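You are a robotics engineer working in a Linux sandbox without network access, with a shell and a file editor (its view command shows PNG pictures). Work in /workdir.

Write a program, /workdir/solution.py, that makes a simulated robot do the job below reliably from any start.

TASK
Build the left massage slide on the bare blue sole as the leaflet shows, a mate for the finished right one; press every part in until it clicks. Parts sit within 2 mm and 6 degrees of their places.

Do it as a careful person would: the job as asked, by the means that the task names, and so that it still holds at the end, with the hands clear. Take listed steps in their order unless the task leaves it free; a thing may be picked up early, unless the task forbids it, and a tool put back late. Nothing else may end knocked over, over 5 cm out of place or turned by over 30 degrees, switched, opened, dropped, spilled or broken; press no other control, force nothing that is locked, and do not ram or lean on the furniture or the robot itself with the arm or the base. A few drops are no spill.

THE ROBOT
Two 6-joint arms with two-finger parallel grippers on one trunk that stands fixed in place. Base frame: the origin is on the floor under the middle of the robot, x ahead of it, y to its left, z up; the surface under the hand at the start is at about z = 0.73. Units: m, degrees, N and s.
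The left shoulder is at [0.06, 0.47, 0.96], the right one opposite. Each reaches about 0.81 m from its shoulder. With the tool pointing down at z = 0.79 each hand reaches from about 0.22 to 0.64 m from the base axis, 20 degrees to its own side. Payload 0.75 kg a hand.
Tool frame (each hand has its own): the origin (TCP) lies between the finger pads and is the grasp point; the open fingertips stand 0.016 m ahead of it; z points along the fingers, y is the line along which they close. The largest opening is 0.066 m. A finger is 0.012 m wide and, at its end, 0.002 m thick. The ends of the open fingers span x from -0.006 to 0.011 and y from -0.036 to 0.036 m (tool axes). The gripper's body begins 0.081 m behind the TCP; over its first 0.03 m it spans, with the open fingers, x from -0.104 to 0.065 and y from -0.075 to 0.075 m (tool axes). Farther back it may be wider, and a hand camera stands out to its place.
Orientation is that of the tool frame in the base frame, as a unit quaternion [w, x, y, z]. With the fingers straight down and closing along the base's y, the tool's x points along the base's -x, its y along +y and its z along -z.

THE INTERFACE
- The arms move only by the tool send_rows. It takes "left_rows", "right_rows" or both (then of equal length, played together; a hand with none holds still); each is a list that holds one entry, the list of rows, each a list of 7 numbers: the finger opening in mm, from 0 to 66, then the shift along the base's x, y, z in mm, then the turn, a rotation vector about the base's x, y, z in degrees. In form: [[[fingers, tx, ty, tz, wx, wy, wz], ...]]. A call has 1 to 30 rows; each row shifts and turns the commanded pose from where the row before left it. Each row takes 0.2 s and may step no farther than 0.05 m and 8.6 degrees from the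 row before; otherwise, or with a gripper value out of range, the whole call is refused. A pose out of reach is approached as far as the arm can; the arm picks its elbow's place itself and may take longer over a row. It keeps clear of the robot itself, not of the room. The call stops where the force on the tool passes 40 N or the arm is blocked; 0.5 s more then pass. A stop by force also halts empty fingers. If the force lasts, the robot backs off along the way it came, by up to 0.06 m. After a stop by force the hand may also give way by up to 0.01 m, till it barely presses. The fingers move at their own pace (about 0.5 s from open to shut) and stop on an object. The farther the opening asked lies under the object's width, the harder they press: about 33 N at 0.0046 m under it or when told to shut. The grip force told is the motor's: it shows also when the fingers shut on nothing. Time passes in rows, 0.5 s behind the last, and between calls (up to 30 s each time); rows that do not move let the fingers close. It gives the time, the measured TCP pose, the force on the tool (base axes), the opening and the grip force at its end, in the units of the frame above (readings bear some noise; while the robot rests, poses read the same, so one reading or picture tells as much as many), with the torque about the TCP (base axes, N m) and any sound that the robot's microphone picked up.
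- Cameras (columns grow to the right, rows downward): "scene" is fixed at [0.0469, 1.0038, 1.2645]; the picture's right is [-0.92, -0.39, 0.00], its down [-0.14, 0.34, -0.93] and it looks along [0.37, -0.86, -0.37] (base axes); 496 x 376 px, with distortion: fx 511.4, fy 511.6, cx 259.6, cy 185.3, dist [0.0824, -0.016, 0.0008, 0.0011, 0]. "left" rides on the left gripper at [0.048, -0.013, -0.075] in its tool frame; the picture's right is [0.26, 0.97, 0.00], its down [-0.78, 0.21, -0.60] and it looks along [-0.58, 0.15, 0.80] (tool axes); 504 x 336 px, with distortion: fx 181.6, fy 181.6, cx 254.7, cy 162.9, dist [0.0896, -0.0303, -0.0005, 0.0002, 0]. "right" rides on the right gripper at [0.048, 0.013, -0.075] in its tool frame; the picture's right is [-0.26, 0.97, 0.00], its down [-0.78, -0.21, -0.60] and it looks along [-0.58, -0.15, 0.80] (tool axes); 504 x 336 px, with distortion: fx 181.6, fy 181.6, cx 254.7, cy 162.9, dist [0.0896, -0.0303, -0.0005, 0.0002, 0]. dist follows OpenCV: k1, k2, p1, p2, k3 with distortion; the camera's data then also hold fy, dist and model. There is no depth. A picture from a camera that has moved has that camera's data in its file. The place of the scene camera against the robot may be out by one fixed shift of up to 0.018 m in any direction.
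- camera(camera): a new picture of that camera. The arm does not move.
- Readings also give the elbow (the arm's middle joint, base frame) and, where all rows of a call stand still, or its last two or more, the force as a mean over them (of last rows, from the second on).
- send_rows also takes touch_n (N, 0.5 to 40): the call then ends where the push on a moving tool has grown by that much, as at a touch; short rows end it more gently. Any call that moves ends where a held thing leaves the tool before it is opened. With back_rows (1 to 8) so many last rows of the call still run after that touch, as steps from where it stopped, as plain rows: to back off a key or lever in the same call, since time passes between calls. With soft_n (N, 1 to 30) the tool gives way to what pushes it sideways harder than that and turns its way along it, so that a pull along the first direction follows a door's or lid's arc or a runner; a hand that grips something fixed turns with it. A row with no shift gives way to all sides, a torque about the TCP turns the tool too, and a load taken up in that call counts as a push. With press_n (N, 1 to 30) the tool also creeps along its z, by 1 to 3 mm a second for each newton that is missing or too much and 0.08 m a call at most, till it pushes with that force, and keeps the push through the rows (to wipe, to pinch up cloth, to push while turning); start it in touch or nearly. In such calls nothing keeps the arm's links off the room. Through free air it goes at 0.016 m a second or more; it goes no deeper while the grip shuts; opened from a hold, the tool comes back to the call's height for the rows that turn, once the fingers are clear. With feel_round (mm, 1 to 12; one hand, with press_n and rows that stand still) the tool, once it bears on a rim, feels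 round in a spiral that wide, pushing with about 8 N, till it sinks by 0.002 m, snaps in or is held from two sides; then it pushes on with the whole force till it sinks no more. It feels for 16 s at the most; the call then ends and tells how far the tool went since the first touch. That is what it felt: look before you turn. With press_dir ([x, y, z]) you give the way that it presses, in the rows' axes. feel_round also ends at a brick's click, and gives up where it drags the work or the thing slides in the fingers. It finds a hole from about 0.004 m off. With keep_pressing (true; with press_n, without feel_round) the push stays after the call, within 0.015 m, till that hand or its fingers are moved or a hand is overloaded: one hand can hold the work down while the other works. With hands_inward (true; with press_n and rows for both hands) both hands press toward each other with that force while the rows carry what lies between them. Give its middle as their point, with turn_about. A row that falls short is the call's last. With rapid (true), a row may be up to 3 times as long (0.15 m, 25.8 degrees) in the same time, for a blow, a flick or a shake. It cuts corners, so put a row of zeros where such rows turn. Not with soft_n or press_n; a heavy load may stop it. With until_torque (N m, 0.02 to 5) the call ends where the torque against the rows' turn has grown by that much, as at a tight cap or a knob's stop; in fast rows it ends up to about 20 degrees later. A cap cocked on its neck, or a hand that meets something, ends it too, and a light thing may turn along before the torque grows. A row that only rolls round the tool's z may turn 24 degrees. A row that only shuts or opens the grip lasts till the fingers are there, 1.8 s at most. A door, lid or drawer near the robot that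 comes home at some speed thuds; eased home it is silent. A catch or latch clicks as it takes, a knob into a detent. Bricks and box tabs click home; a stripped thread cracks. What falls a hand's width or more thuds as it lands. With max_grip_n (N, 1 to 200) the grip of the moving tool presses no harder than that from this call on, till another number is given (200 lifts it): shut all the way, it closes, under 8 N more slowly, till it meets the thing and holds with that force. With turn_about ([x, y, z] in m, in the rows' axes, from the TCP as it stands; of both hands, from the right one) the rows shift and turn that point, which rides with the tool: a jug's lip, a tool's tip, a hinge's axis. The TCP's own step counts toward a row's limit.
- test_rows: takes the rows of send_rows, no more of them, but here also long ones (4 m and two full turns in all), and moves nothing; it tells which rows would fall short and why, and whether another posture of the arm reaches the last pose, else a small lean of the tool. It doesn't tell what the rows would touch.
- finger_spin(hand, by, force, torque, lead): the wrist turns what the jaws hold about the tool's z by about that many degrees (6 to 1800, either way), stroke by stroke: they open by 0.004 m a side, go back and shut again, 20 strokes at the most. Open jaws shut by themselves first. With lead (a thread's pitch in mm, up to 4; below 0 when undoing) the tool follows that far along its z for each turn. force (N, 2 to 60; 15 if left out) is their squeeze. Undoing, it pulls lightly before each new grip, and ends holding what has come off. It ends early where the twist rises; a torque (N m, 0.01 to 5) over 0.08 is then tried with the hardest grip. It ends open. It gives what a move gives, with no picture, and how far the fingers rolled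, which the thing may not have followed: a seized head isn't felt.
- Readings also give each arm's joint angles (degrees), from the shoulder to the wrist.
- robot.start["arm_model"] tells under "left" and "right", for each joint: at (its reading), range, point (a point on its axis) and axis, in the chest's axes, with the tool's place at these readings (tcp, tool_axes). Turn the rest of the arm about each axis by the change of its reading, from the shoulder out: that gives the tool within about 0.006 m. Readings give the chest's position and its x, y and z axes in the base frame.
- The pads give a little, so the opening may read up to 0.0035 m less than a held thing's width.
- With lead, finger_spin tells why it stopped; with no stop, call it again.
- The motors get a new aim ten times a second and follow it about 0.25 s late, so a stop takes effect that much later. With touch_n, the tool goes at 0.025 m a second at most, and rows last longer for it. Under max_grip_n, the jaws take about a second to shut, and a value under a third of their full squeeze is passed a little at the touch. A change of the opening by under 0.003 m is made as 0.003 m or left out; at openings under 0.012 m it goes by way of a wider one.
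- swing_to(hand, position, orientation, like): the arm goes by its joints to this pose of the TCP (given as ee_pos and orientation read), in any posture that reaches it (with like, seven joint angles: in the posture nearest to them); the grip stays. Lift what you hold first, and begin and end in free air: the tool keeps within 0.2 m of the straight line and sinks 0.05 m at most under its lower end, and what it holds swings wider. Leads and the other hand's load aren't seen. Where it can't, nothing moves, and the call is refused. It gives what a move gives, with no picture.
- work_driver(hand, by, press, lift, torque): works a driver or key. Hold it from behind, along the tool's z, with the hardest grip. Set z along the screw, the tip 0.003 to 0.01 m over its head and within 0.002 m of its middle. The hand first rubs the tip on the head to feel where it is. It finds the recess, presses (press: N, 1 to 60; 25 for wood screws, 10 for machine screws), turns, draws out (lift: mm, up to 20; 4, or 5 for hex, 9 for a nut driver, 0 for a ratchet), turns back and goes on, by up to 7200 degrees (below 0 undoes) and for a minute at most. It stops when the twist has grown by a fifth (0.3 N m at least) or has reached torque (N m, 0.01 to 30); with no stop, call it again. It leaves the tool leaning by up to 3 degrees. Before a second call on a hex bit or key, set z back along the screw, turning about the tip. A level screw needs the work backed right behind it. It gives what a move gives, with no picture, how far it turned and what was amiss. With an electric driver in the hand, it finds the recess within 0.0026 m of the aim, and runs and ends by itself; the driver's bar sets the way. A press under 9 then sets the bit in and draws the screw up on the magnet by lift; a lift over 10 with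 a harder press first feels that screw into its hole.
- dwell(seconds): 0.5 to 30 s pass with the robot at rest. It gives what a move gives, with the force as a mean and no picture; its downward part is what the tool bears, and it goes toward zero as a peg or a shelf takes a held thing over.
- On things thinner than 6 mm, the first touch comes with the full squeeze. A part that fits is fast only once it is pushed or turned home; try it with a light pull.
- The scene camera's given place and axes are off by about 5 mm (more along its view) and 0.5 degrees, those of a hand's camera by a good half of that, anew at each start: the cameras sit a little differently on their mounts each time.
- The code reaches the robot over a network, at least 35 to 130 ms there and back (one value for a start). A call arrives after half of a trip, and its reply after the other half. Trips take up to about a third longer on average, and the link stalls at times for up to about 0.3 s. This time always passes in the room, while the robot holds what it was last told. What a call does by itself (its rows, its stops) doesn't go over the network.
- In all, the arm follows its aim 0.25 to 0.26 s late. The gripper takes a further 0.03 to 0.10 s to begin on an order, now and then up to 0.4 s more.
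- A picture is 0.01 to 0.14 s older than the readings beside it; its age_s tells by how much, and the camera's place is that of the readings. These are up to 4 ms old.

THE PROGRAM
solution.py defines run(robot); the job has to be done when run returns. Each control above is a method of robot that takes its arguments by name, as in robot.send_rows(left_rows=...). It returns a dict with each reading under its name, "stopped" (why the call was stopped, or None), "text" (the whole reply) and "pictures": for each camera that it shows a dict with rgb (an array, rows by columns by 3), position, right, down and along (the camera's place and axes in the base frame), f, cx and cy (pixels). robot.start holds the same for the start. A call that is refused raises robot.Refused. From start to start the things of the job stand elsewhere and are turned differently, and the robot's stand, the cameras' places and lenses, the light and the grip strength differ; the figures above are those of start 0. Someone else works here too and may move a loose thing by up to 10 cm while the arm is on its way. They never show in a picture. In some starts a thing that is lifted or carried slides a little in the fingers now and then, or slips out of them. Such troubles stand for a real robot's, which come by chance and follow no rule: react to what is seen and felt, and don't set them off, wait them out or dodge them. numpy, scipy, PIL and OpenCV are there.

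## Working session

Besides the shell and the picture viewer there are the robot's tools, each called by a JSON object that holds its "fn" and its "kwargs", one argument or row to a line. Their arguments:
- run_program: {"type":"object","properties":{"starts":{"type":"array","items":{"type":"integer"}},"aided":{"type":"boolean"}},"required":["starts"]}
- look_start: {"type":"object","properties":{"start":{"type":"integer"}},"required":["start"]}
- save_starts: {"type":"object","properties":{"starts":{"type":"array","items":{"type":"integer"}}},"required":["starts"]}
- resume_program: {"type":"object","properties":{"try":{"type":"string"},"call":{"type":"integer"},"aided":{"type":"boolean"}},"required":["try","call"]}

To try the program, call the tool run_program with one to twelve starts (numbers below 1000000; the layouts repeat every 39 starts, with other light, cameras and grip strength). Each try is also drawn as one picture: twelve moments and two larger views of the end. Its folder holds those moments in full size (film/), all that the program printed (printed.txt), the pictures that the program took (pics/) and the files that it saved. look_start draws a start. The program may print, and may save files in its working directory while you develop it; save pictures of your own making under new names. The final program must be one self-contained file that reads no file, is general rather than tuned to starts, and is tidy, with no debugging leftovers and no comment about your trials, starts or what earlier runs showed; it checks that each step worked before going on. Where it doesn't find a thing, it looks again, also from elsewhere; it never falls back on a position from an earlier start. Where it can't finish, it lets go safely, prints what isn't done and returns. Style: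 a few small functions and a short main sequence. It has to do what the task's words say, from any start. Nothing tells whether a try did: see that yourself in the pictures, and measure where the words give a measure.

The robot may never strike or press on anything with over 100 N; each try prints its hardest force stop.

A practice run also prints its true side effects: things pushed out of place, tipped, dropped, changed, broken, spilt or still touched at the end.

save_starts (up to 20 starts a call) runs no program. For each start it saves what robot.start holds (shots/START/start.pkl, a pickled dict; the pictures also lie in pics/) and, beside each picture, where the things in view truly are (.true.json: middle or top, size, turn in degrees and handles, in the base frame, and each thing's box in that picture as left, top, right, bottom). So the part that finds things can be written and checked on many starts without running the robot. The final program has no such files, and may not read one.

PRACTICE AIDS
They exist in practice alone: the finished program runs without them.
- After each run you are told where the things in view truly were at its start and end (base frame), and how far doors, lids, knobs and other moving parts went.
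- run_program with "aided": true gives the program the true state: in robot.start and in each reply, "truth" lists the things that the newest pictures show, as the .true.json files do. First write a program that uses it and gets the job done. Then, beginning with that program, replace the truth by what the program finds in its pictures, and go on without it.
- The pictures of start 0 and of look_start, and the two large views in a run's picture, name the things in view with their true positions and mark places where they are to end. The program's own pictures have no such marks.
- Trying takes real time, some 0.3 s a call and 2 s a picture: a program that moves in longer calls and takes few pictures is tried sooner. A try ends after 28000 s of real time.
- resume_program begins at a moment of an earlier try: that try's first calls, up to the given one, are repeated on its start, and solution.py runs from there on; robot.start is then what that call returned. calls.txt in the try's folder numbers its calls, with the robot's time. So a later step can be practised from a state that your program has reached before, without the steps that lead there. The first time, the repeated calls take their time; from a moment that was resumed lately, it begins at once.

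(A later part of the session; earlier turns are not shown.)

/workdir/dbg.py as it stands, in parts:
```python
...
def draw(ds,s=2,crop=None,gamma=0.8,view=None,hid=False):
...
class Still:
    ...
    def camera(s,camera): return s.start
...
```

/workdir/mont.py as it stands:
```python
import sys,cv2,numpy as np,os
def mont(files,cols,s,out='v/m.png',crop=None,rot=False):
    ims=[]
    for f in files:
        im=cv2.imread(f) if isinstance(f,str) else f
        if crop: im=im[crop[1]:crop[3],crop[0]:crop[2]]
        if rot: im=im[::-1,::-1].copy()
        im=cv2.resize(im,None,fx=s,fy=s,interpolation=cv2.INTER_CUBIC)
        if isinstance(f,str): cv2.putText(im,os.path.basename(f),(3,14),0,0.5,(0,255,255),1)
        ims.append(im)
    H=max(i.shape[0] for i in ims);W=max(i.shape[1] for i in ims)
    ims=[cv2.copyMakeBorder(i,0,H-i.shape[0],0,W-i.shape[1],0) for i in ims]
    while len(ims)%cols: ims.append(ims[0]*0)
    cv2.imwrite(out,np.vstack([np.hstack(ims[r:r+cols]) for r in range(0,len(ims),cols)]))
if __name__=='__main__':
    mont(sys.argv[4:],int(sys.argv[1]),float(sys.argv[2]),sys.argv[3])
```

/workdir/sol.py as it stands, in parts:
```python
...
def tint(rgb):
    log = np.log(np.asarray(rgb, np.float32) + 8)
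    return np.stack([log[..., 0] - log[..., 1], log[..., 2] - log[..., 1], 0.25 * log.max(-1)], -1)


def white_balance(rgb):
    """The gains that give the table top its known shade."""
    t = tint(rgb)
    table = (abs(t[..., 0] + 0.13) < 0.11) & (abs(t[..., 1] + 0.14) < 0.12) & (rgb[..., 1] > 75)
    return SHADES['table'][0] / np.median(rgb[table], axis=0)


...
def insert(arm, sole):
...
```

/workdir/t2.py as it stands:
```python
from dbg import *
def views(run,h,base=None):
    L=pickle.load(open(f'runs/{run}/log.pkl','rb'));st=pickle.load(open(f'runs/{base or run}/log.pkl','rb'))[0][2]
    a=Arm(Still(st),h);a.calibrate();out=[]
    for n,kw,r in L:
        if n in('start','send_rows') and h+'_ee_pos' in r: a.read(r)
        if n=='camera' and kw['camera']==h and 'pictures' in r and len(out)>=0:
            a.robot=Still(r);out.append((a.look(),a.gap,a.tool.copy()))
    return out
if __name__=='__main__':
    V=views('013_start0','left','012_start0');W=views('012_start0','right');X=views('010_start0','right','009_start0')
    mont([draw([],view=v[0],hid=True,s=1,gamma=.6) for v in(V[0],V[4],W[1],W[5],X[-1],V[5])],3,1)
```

View /workdir/runs/024_start59/film.png

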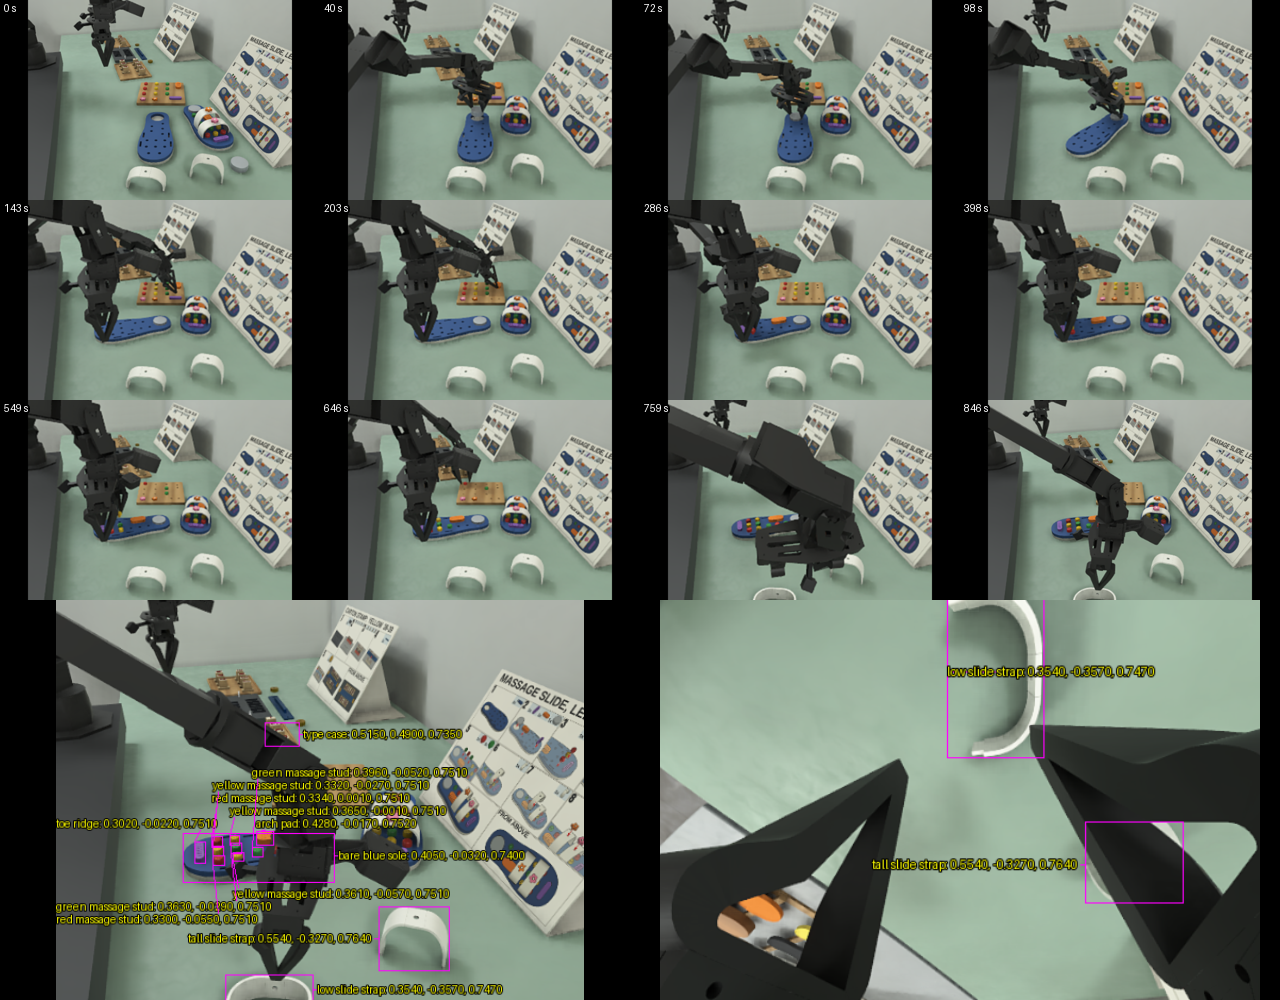

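```bash
cd /workdir; sed -n 9,22p runs/024_start59/log.txt | cut -c1-200; python - <<'E'
from t2 import *
L=pickle.load(open('runs/024_start59/log.pkl','rb'))
for i in list(range(9,22))+list(range(485,493)):
    n,kw,r=L[i]
    if n=='camera': print(i,'camera');continue
    h='right' if 'right_rows' in kw else 'left';rows=np.array(kw[h+'_rows'][0])
    print(i,h,len(rows),rows[0,0],rows[:,1:].sum(0),np.array(r[h+'_ee_pos'])*1000,r[h+'_contact_force'],np.array(r[h+'_joint angles'])[JOINTS],r['stopped'])
import glob
f=lambda s,n:glob.glob(f'runs/024_start{s}/d{n:03d}*')[0]
mont([f(59,4),f(59,5),f(59,6),f(59,8),f(59,110),f(59,111)],3,.46)
E
```

```text
  match heel cushion 0.91 663.8 -293.8 736.5 -90.6 -0.2 -1.0 d4 [0.94 n185]
  found 663.8 -293.8 739.0 -90.6 0.0 -0.0
plan heel cushion w 48 tilt 20 q 17.1 57.2 56.5 -3.7 46.6 9.8
  see heel cushion 661.3 -312.6 739.5 -91.7 1.2 -2.1 d5 [0.89 n185]
  see heel cushion 661.0 -314.6 741.2 -91.7 0.5 -2.5 d6 [0.94 n185]
  see heel cushion 660.9 -315.6 741.7 -91.5 0.5 -2.3 d7 [0.96 n192]
    nudge tcp 658.5 -317.5 765.9 F3 | tcp 659.1 -317.2 763.7 F2 
    grip 0 gap 44.4 tcp 658.9 -317.1 762.8 F3 
  see heel cushion 661.9 -316.2 739.5 -90.5 -3.0 -2.3 d8 [0.95 n148]
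  see sole 476.1 -101.9 749.4 -16.2 0.6 -4.0 d9 [0.72 n149] [1.00 n201] rel -13.9 15.1 44.1 -2.8 -2.6 -39.3 | slip -0.0 0.2 -0.4 -0.1 0.2 -0.0
  see sole 476.6 -103.9 751.1 -16.8 -0.0 -3.8 d10 [0.85 n148] [0.99 n192] rel 2.1 -0.3 25.4 -0.5 0.3 -40.3 | slip -0.1 0.0 -0.3 0.0 -0.0 0.0
  see sole 476.6 -103.7 750.9 -16.8 -0.0 -3.7 d11 [0.94 n150] [1.00 n122] rel -2.6 -1.7 18.2 -1.2 1.0 -39.7 | slip -0.1 -0.9 1.1 -1.1 0.3 -0.0
    nudge -1.5 -2.0 15.3 F1 | -0.6 -0.1 15.7 F2 | 1.0 0.9 13.6 F2 | -1.1 -0.8 12.6 F2 | -0.5 -1.0 12.6 F2 | 0.3 1.0 12.8 F1 | -0.0 -0.7 10.8 F1 | -0.7 0.1 10.7 F2 | 0.4 -0.3 10.9 F2 | 1.1 1.5 10.7 F2 
    push 8: -2.6 -2.4 0.4 F7 | 14: -2.7 -2.2 -0.1 F15 | 20: -2.5 -2.1 -0.3 F18 | 26: -2.9 -1.7 -1.8 F27 heard: snap| 0: -2.9 -3.0 -1.1 F4 | 0: -2.4 -2.8 -0.8 F-3 
9 camera
10 right 13 66.0 [ 66.11 197.    59.58 -26.44  17.2  -52.73] [ 541.8 -337.5  996.2] [-9.5, -2.1, -3.3] [16.  26.8 64.2 -1.5 85.8 -0.4] None
11 camera
12 right 10 66.0 [ 118.5    43.4  -166.19    5.33  -16.25   -6.59] [ 656.7 -299.   827.9] [-10.0, -3.7, 1.2] [16.9 50.2 57.2 -3.7 53.4  9.6] None
13 camera
14 right 6 66.0 [  2.06 -19.18 -38.09   2.67   1.17  -0.95] [ 662.6 -316.1  793.7] [-2.2, -0.5, 3.2] [14.2 53.2 58.3  0.3 48.9  6.6] None
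15 camera
16 right 6 66.0 [ -3.36  -0.36 -17.78   0.02  -0.3    0.35] [ 659.9 -316.7  776.9] [0.8, 0.1, 2.6] [14.3 54.  60.4  0.3 45.7  6.3] None
17 camera
18 right 7 66.0 [-0.71 -0.27 -8.52 -0.02 -0.01  0.33] [ 658.9 -315.8  768.2] [2.0, 0.8, 2.2] [14.3 54.8 60.5  0.8 44.8  5.6] None
19 right 5 66.0 [ 0.41 -1.44 -2.51 -0.36 -0.12 -0.22] [ 658.5 -317.5  765.9] [-0.7, -0.1, 4.1] [14.3 54.9 60.8  0.2 44.6  5.8] None
20 right 4 66.0 [ 0.32  1.18 -1.54  0.48 -0.08 -0.36] [ 659.1 -317.2  763.7] [2.5, 0.5, 2.0] [14.3 55.  61.2  0.2 43.5  6.1] None
21 right 4 0.0 [0. 0. 0. 0. 0. 0.] [ 658.9 -317.1  762.8] [-5.5, -1.7, 4.4] [14.3 55.  61.2  0.2 43.5  6.3] None
485 camera
486 left 19 26.0 [-153.36  412.52  149.53    6.56   27.21   50.32] [302.8 352.2 980.7] [5.7, -3.3, 1.1] [ 26.7 -15.7 122.   -1.1  72.   26.8] None
487 right 9 56.0 [ 109.72   51.78 -126.57   -0.88    2.73  -25.67] [ 409.2 -306.8  852.1] [-5.6, -2.7, -0.2] [ 25.1  17.6 108.4  -0.1  55.3  50.7] None
488 camera
489 right 6 56.0 [-16.75   3.88 -33.55   3.69   0.     1.11] [ 396.4 -301.9  821.5] [0.6, 1.6, 3.4] [ 24.9  18.7 114.1   4.2  46.4  47. ] None
490 camera
491 right 22 56.0 [ -10.02 -165.29  134.61   31.85  -33.42  106.  ] [ 386.3 -467.7  948.4] [5.1, -1.3, -2.5] [ -16.9    3.1  113.8   30.    75.6 -115.9] None
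492 camera
```

View /workdir/v/m.png

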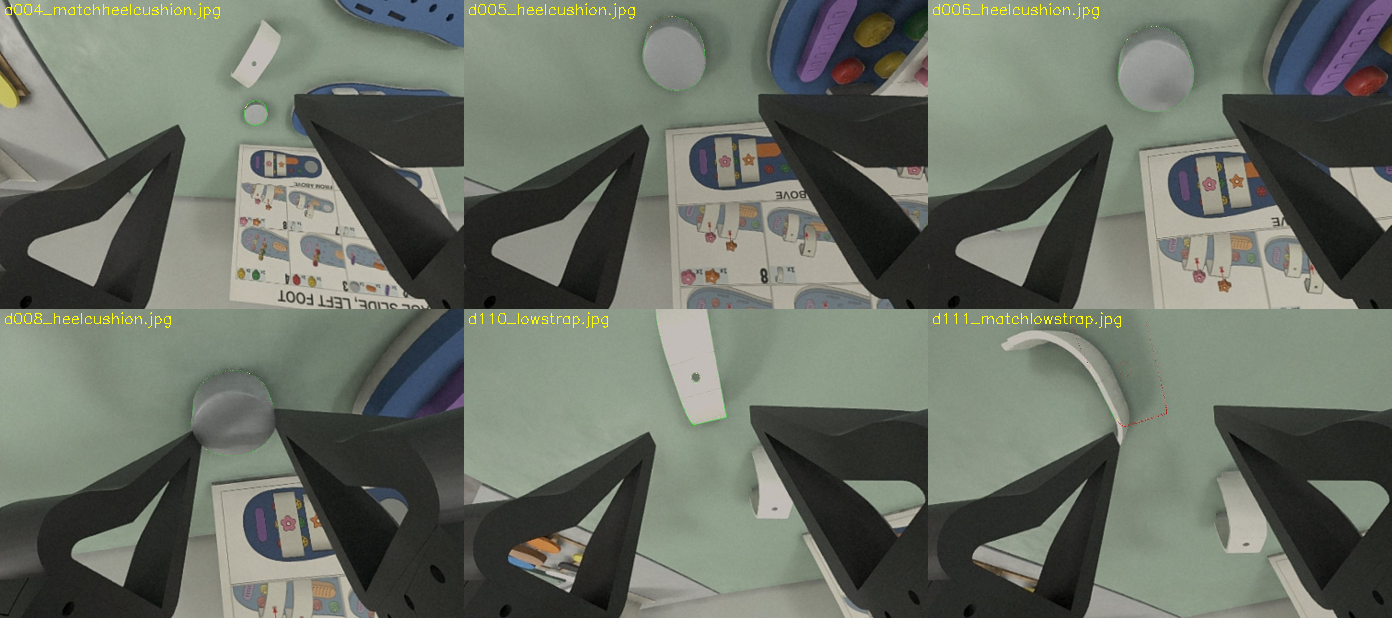

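```bash
cd /workdir; ls runs/024_start59/film | head -4; ls runs/024_start59/pics | head -5; python - <<'E'
from t2 import *
import glob
L=pickle.load(open('runs/024_start59/log.pkl','rb'))
P=L[0][2]['pictures'];F=sorted(glob.glob('runs/024_start59/film/*'))
for i in range(1,10):
    n,kw,r=L[i]
    if n=='camera': print(i,'camera',kw);continue
    h='right' if 'right_rows' in kw else 'left';rows=np.array(kw[h+'_rows'][0])
    print(i,h,len(rows),r['time'],rows[:,1:].sum(0),np.array(r[h+'_ee_pos'])*1000,'minz',np.cumsum(rows[:,3]).min(),np.array(r[h+'_joint angles'])[JOINTS])
print(L[0][2]['right_ee_pos'],L[0][2]['left_ee_pos'])
mont([P['scene']['rgb'][...,::-1].copy(),P['right']['rgb'][...,::-1].copy(),L[5][2]['pictures']['right']['rgb'][...,::-1].copy(),F[0],F[1],L[9][2]['pictures']['right']['rgb'][...,::-1].copy()],3,.9)
E
```

```text
00_0s.png
01_40s.png
02_72s.png
03_98s.png
000_left.json
000_left.png
000_right.json
000_right.png
000_scene.json
1 camera {'camera': 'left'}
2 camera {'camera': 'right'}
3 left 8 2.6 [-56.84 144.86 -29.94  -0.66  -1.47   0.08] [299.6 360.9 964.2] minz -29.944626353917897 [ 24.5 -15.2 124.9   0.   69.7  24.6]
4 right 9 5.0 [ 90.25 -53.47 -36.07   2.53  -4.13  40.25] [ 426.1 -159.3  995.9] minz -36.070078511299926 [40.  21.8 72.2  0.8 81.9 -0.4]
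5 camera {'camera': 'right'}
6 right 15 9.5 [  13.89 -348.9   -37.03   26.72  -14.7    33.5 ] [ 438.7 -507.7  952. ] minz -37.02885234935468 [ -21.3   10.1  104.    32.2   74.7 -109.9]
7 camera {'camera': 'right'}
8 right 5 12.2 [ 38.76 -28.6  -17.66  -1.45   1.26  -5.63] [ 474.2 -532.9  939.1] minz -17.66023685490177 [ -22.4   16.7   96.6   31.3   73.3 -105.4]
9 camera {'camera': 'right'}
[0.3361, -0.1051, 1.0271] [0.3567, 0.2166, 0.9931]
```

View /workdir/v/m.png

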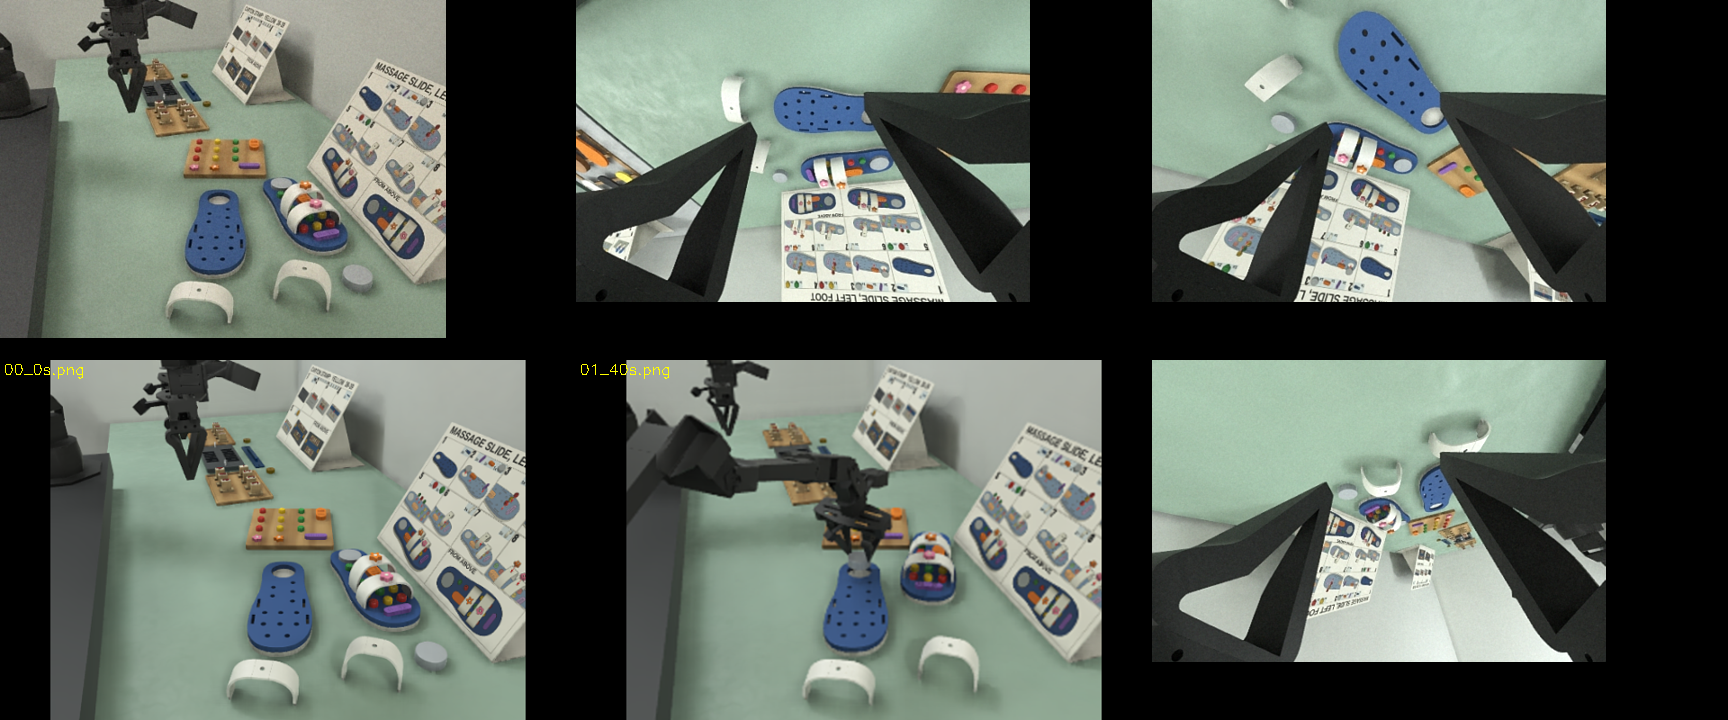

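```bash
cd /workdir; python - <<'E'
from mont import mont
import glob
f=lambda s,n:glob.glob(f'runs/024_start{s}/d{n:03d}*')[0]
mont([f(66,3),f(66,129),f(66,130),f(66,139),f(66,141),f(66,143)],3,.9,crop=(260,0,760,420))
E
```

```text
(no output)
```

View /workdir/v/m.png

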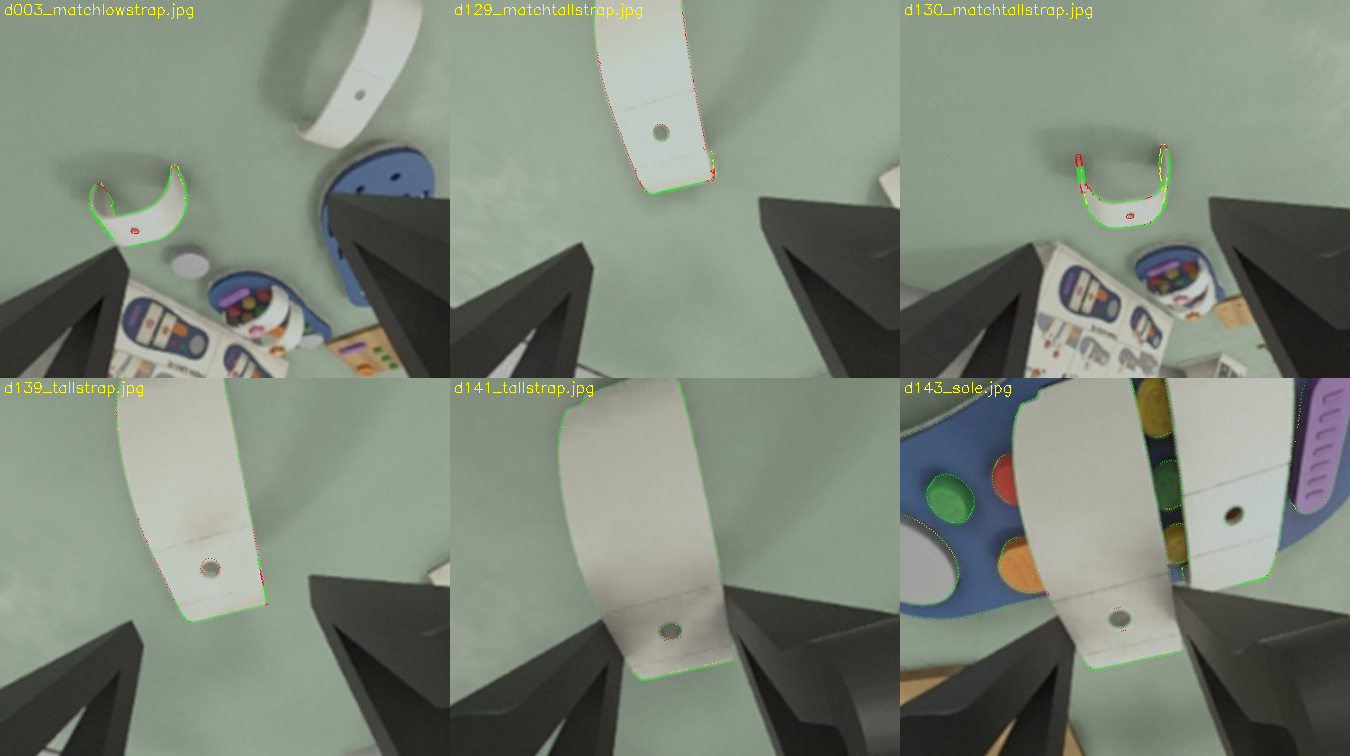

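```bash
cd /workdir; cat > z8.py <<'E'
from t2 import *
import glob,json
W=views('024_start66','right')
cols={k:np.array(v[0][::-1]) for k,v in SHADES.items()}
def cls(v): return sum(v.share[k][...,None]*cols[k] for k in cols).astype(np.uint8)
i0=[i for i,v in enumerate(W) if 32<v[1]<33.5][4];print(i0,len(W))
ims=[];ks=(i0-12,i0-11,i0-2)
for k in ks: ims.append(draw([],view=W[k][0],s=1,gamma=1))
for k in ks: ims.append(cls(W[k][0]))
mont(ims,3,.9)
v=W[ks[0]][0]
for x,y in (240,30),(200,30),(290,30),(250,95),(300,95),(60,60),(450,40): m=v.rgb[y-2:y+3,x-2:x+3].mean((0,1));print(x,y,m.round(),tint(m))
# table tint over all views of all runs
for s in (44,46,52,58,59,61,66,75):
  for h in 'left','right':
    L=pickle.load(open(f'runs/024_start{s}/log.pkl','rb'));g=white_balance(L[0][2]['pictures'][h]['rgb']);o=[]
    for n,kw,r in L:
        if n=='camera' and kw['camera']==h:
            im=r['pictures'][h]['rgb'][::3,::3]*g;t=tint(im);m=(abs(t[...,0]+.1)<.1)&(abs(t[...,1]+.14)<.08)&(im[...,1]>60)
            if m.mean()>.05: o.append(np.median(t[m],0))
    print(s,h,g,np.percentile(o,[0,50,100],axis=0).T.ravel())
E
python z8.py
```

```text
43 52
240 30 [180. 192. 181.] [-0.06 -0.05  1.32]
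200 30 [131. 147. 127.] [-0.11 -0.14  1.26]
290 30 [125. 139. 120.] [-0.1  -0.14  1.25]
250 95 [180. 192. 183.] [-0.06 -0.04  1.32]
300 95 [133. 150. 129.] [-0.12 -0.14  1.27]
60 60 [134. 149. 129.] [-0.1  -0.14  1.26]
450 40 [121. 137. 118.] [-0.11 -0.14  1.24]
44 left [0.9  0.89 0.88] [-0.11 -0.11 -0.1  -0.15 -0.14 -0.14  1.16  1.23  1.27]
44 right [0.92 0.94 0.93] [-0.11 -0.11 -0.1  -0.14 -0.14 -0.13  1.18  1.23  1.26]
46 left [0.79 0.8  0.8 ] [-0.11 -0.1  -0.09 -0.15 -0.14 -0.13  1.19  1.23  1.27]
46 right [0.71 0.72 0.72] [-0.11 -0.1  -0.1  -0.15 -0.14 -0.13  1.17  1.21  1.24]
52 left [0.79 0.77 0.75] [-0.11 -0.1  -0.08 -0.15 -0.14 -0.12  1.18  1.23  1.27]
52 right [0.84 0.86 0.87] [-0.11 -0.1  -0.09 -0.14 -0.14 -0.13  1.19  1.23  1.26]
58 left [0.69 0.68 0.69] [-0.1  -0.1  -0.08 -0.15 -0.13 -0.11  1.18  1.21  1.25]
58 right [0.81 0.79 0.8 ] [-0.11 -0.11 -0.1  -0.14 -0.14 -0.13  1.23  1.25  1.28]
59 left [0.66 0.66 0.65] [-0.11 -0.1  -0.09 -0.15 -0.14 -0.13  1.13  1.22  1.25]
59 right [0.72 0.69 0.67] [-0.11 -0.11 -0.1  -0.14 -0.14 -0.13  1.21  1.23  1.26]
61 left [1.03 1.01 1.04] [-0.09 -0.09 -0.08 -0.13 -0.13 -0.12  1.21  1.24  1.28]
61 right [0.95 0.97 1.  ] [-0.11 -0.11 -0.09 -0.14 -0.14 -0.12  1.21  1.24  1.28]
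66 left [0.67 0.72 0.73] [-0.11 -0.1  -0.07 -0.14 -0.13 -0.11  1.19  1.24  1.29]
66 right [0.71 0.75 0.76] [-0.11 -0.1  -0.09 -0.14 -0.14 -0.13  1.2   1.25  1.28]
75 left [0.72 0.75 0.72] [-0.11 -0.1  -0.09 -0.15 -0.14 -0.13  1.16  1.21  1.24]
75 right [0.77 0.76 0.71] [-0.12 -0.11 -0.11 -0.14 -0.14 -0.13  1.19  1.22  1.25]
```

View /workdir/v/m.png

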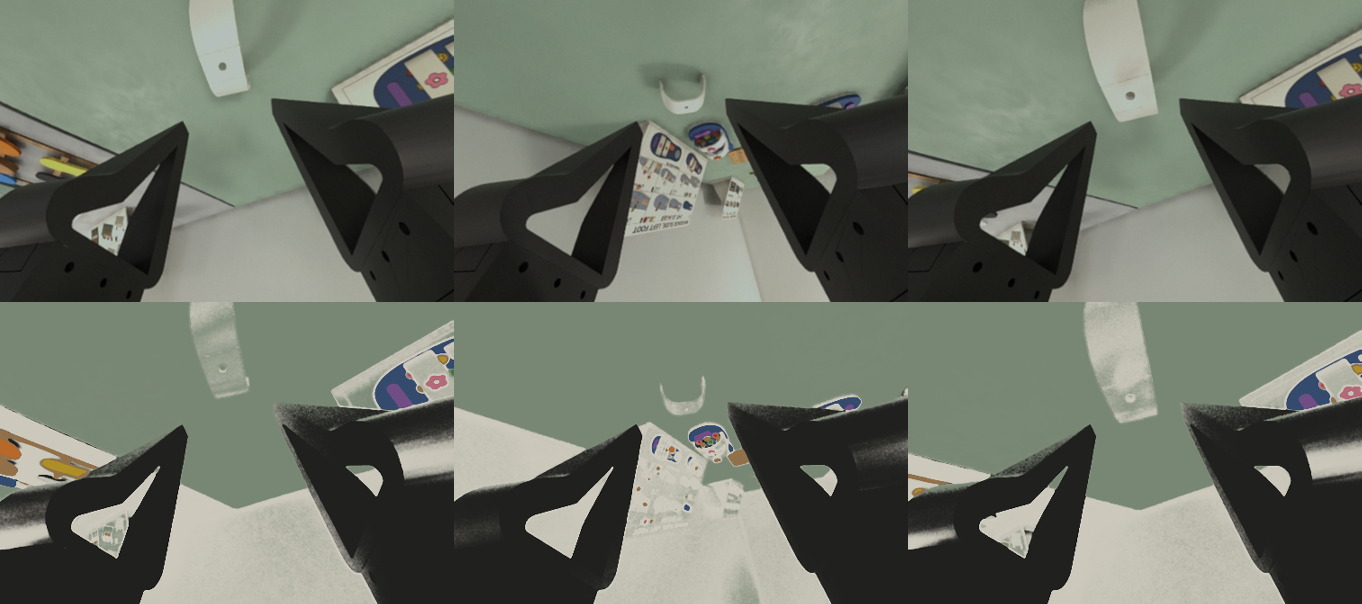

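```bash
cd /workdir; cat > solution.py <<'E'
import pickle,cv2,numpy as np
def run(robot):
    L=pickle.load(open('/workdir/runs/024_start59/log.pkl','rb'))
    rows=L[489][1]['right_rows'][0]
    def snap(i):
        for c in 'scene','right': cv2.imwrite(f'{c}{i}.png',robot.camera(camera=c)['pictures'][c]['rgb'][...,::-1])
    snap(0);robot.dwell(seconds=2);snap(1)
    for i,row in enumerate(rows):
        r=robot.send_rows(right_rows=[[row]]);print(np.round(row,1),r['right_ee_pos']);snap(i+2)
E
```

```text
(no output)
```

{"fn": "resume_program", "kwargs": {
  "try": "024_start59",
  "call": 488
}}

```text
start 59: the program ran to its end; ended at 760 s after 23 calls; force stops 0; side effects: massage mate was pushed out of place; picture: runs/025_start59/film.png
truly, at the start (base frame, m): bare blue sole middle [0.476, -0.112, 0.74], turned 162.0 degrees; heel cushion middle [0.66, -0.316, 0.74], turned -168.0 degrees; arch pad middle [0.674, 0.21, 0.743], turned 161.0 degrees; toe ridge middle [0.621, 0.101, 0.742], turned 161.0 degrees; red massage stud middle [0.539, 0.277, 0.743], turned 161.0 degrees; yellow massage stud middle [0.586, 0.261, 0.743], turned 161.0 degrees; red massage stud middle [0.522, 0.23, 0.743], turned 161.0 degrees; yellow massage stud middle [0.57, 0.214, 0.743], turned 161.0 degrees; green massage stud middle [0.633, 0.245, 0.743], turned 161.0 degrees; yellow massage stud middle [0.553, 0.167, 0.743], turned 161.0 degrees; green massage stud middle [0.617, 0.198, 0.743], turned 161.0 degrees; red massage stud middle [0.506, 0.183, 0.743], turned 161.0 degrees; green massage stud middle [0.601, 0.15, 0.743], turned 161.0 degrees; low slide strap middle [0.393, -0.306, 0.756], turned 155.0 degrees; tall slide strap middle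 [0.554, -0.327, 0.764], turned 146.0 degrees; flower charm middle [0.489, 0.136, 0.742], turned 161.0 degrees
truly, at the end (base frame, m): bare blue sole middle [0.405, -0.032, 0.74], turned 86.0 degrees; arch pad middle [0.428, -0.017, 0.752], turned 86.0 degrees; toe ridge middle [0.302, -0.022, 0.751], turned 86.0 degrees; red massage stud middle [0.426, -0.054, 0.751], turned -174.0 degrees; yellow massage stud middle [0.365, -0.001, 0.751], turned 127.0 degrees; red massage stud middle [0.334, 0.001, 0.751], turned 146.0 degrees; yellow massage stud middle [0.361, -0.057, 0.751], turned 178.0 degrees; green massage stud middle [0.363, -0.029, 0.751], turned 135.0 degrees; yellow massage stud middle [0.332, -0.027, 0.751], turned 159.0 degrees; green massage stud middle [0.456, -0.056, 0.751], turned -174.0 degrees; red massage stud middle [0.33, -0.055, 0.751], turned 174.0 degrees; green massage stud middle [0.396, -0.052, 0.751], turned 126.0 degrees; low slide strap middle [0.354, -0.357, 0.747], turned 157.0 degrees; tall slide strap middle [0.554, -0.327, 0.764], turned 146.0 degrees; figure three type middle [0.552, 0.414, 0.753], turned -90.0 degrees; type case middle [0.515, 0.49, 0.735], turned -90.0 degrees
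[56.  -2.4 -1.1 -1.6 -0.2  0.4  0.3] [0.4101, -0.3063, 0.8522]
[ 56.   -4.6   2.1 -11.    1.4  -0.1   0.4] [0.4065, -0.305, 0.8437]
[ 56.   -4.8   1.7 -10.6   1.3  -0.1   0.3] [0.401, -0.3036, 0.8329]
[ 56.   -4.9   1.2 -10.2   1.2  -0.2   0.2] [0.395, -0.3018, 0.821]
[56.  0.  0.  0.  0.  0.  0.] [0.3952, -0.302, 0.8205]
[56.  0.  0.  0.  0.  0.  0.] [0.3951, -0.3021, 0.8204]
```

```bash
cd /workdir/runs/025_start59; python - <<'E'
import sys;sys.path.insert(0,'/workdir')
from mont import mont
import cv2
a=[cv2.imread(f'right{i}.png')[0:200,130:370] for i in (0,1,2,3,4,5)]
b=[cv2.imread(f'scene{i}.png')[176:376,110:350] for i in (0,1,2,3,4,5)]
mont(a+b,6,1,'/workdir/v/m.png')
E
```

```text
(no output)
```

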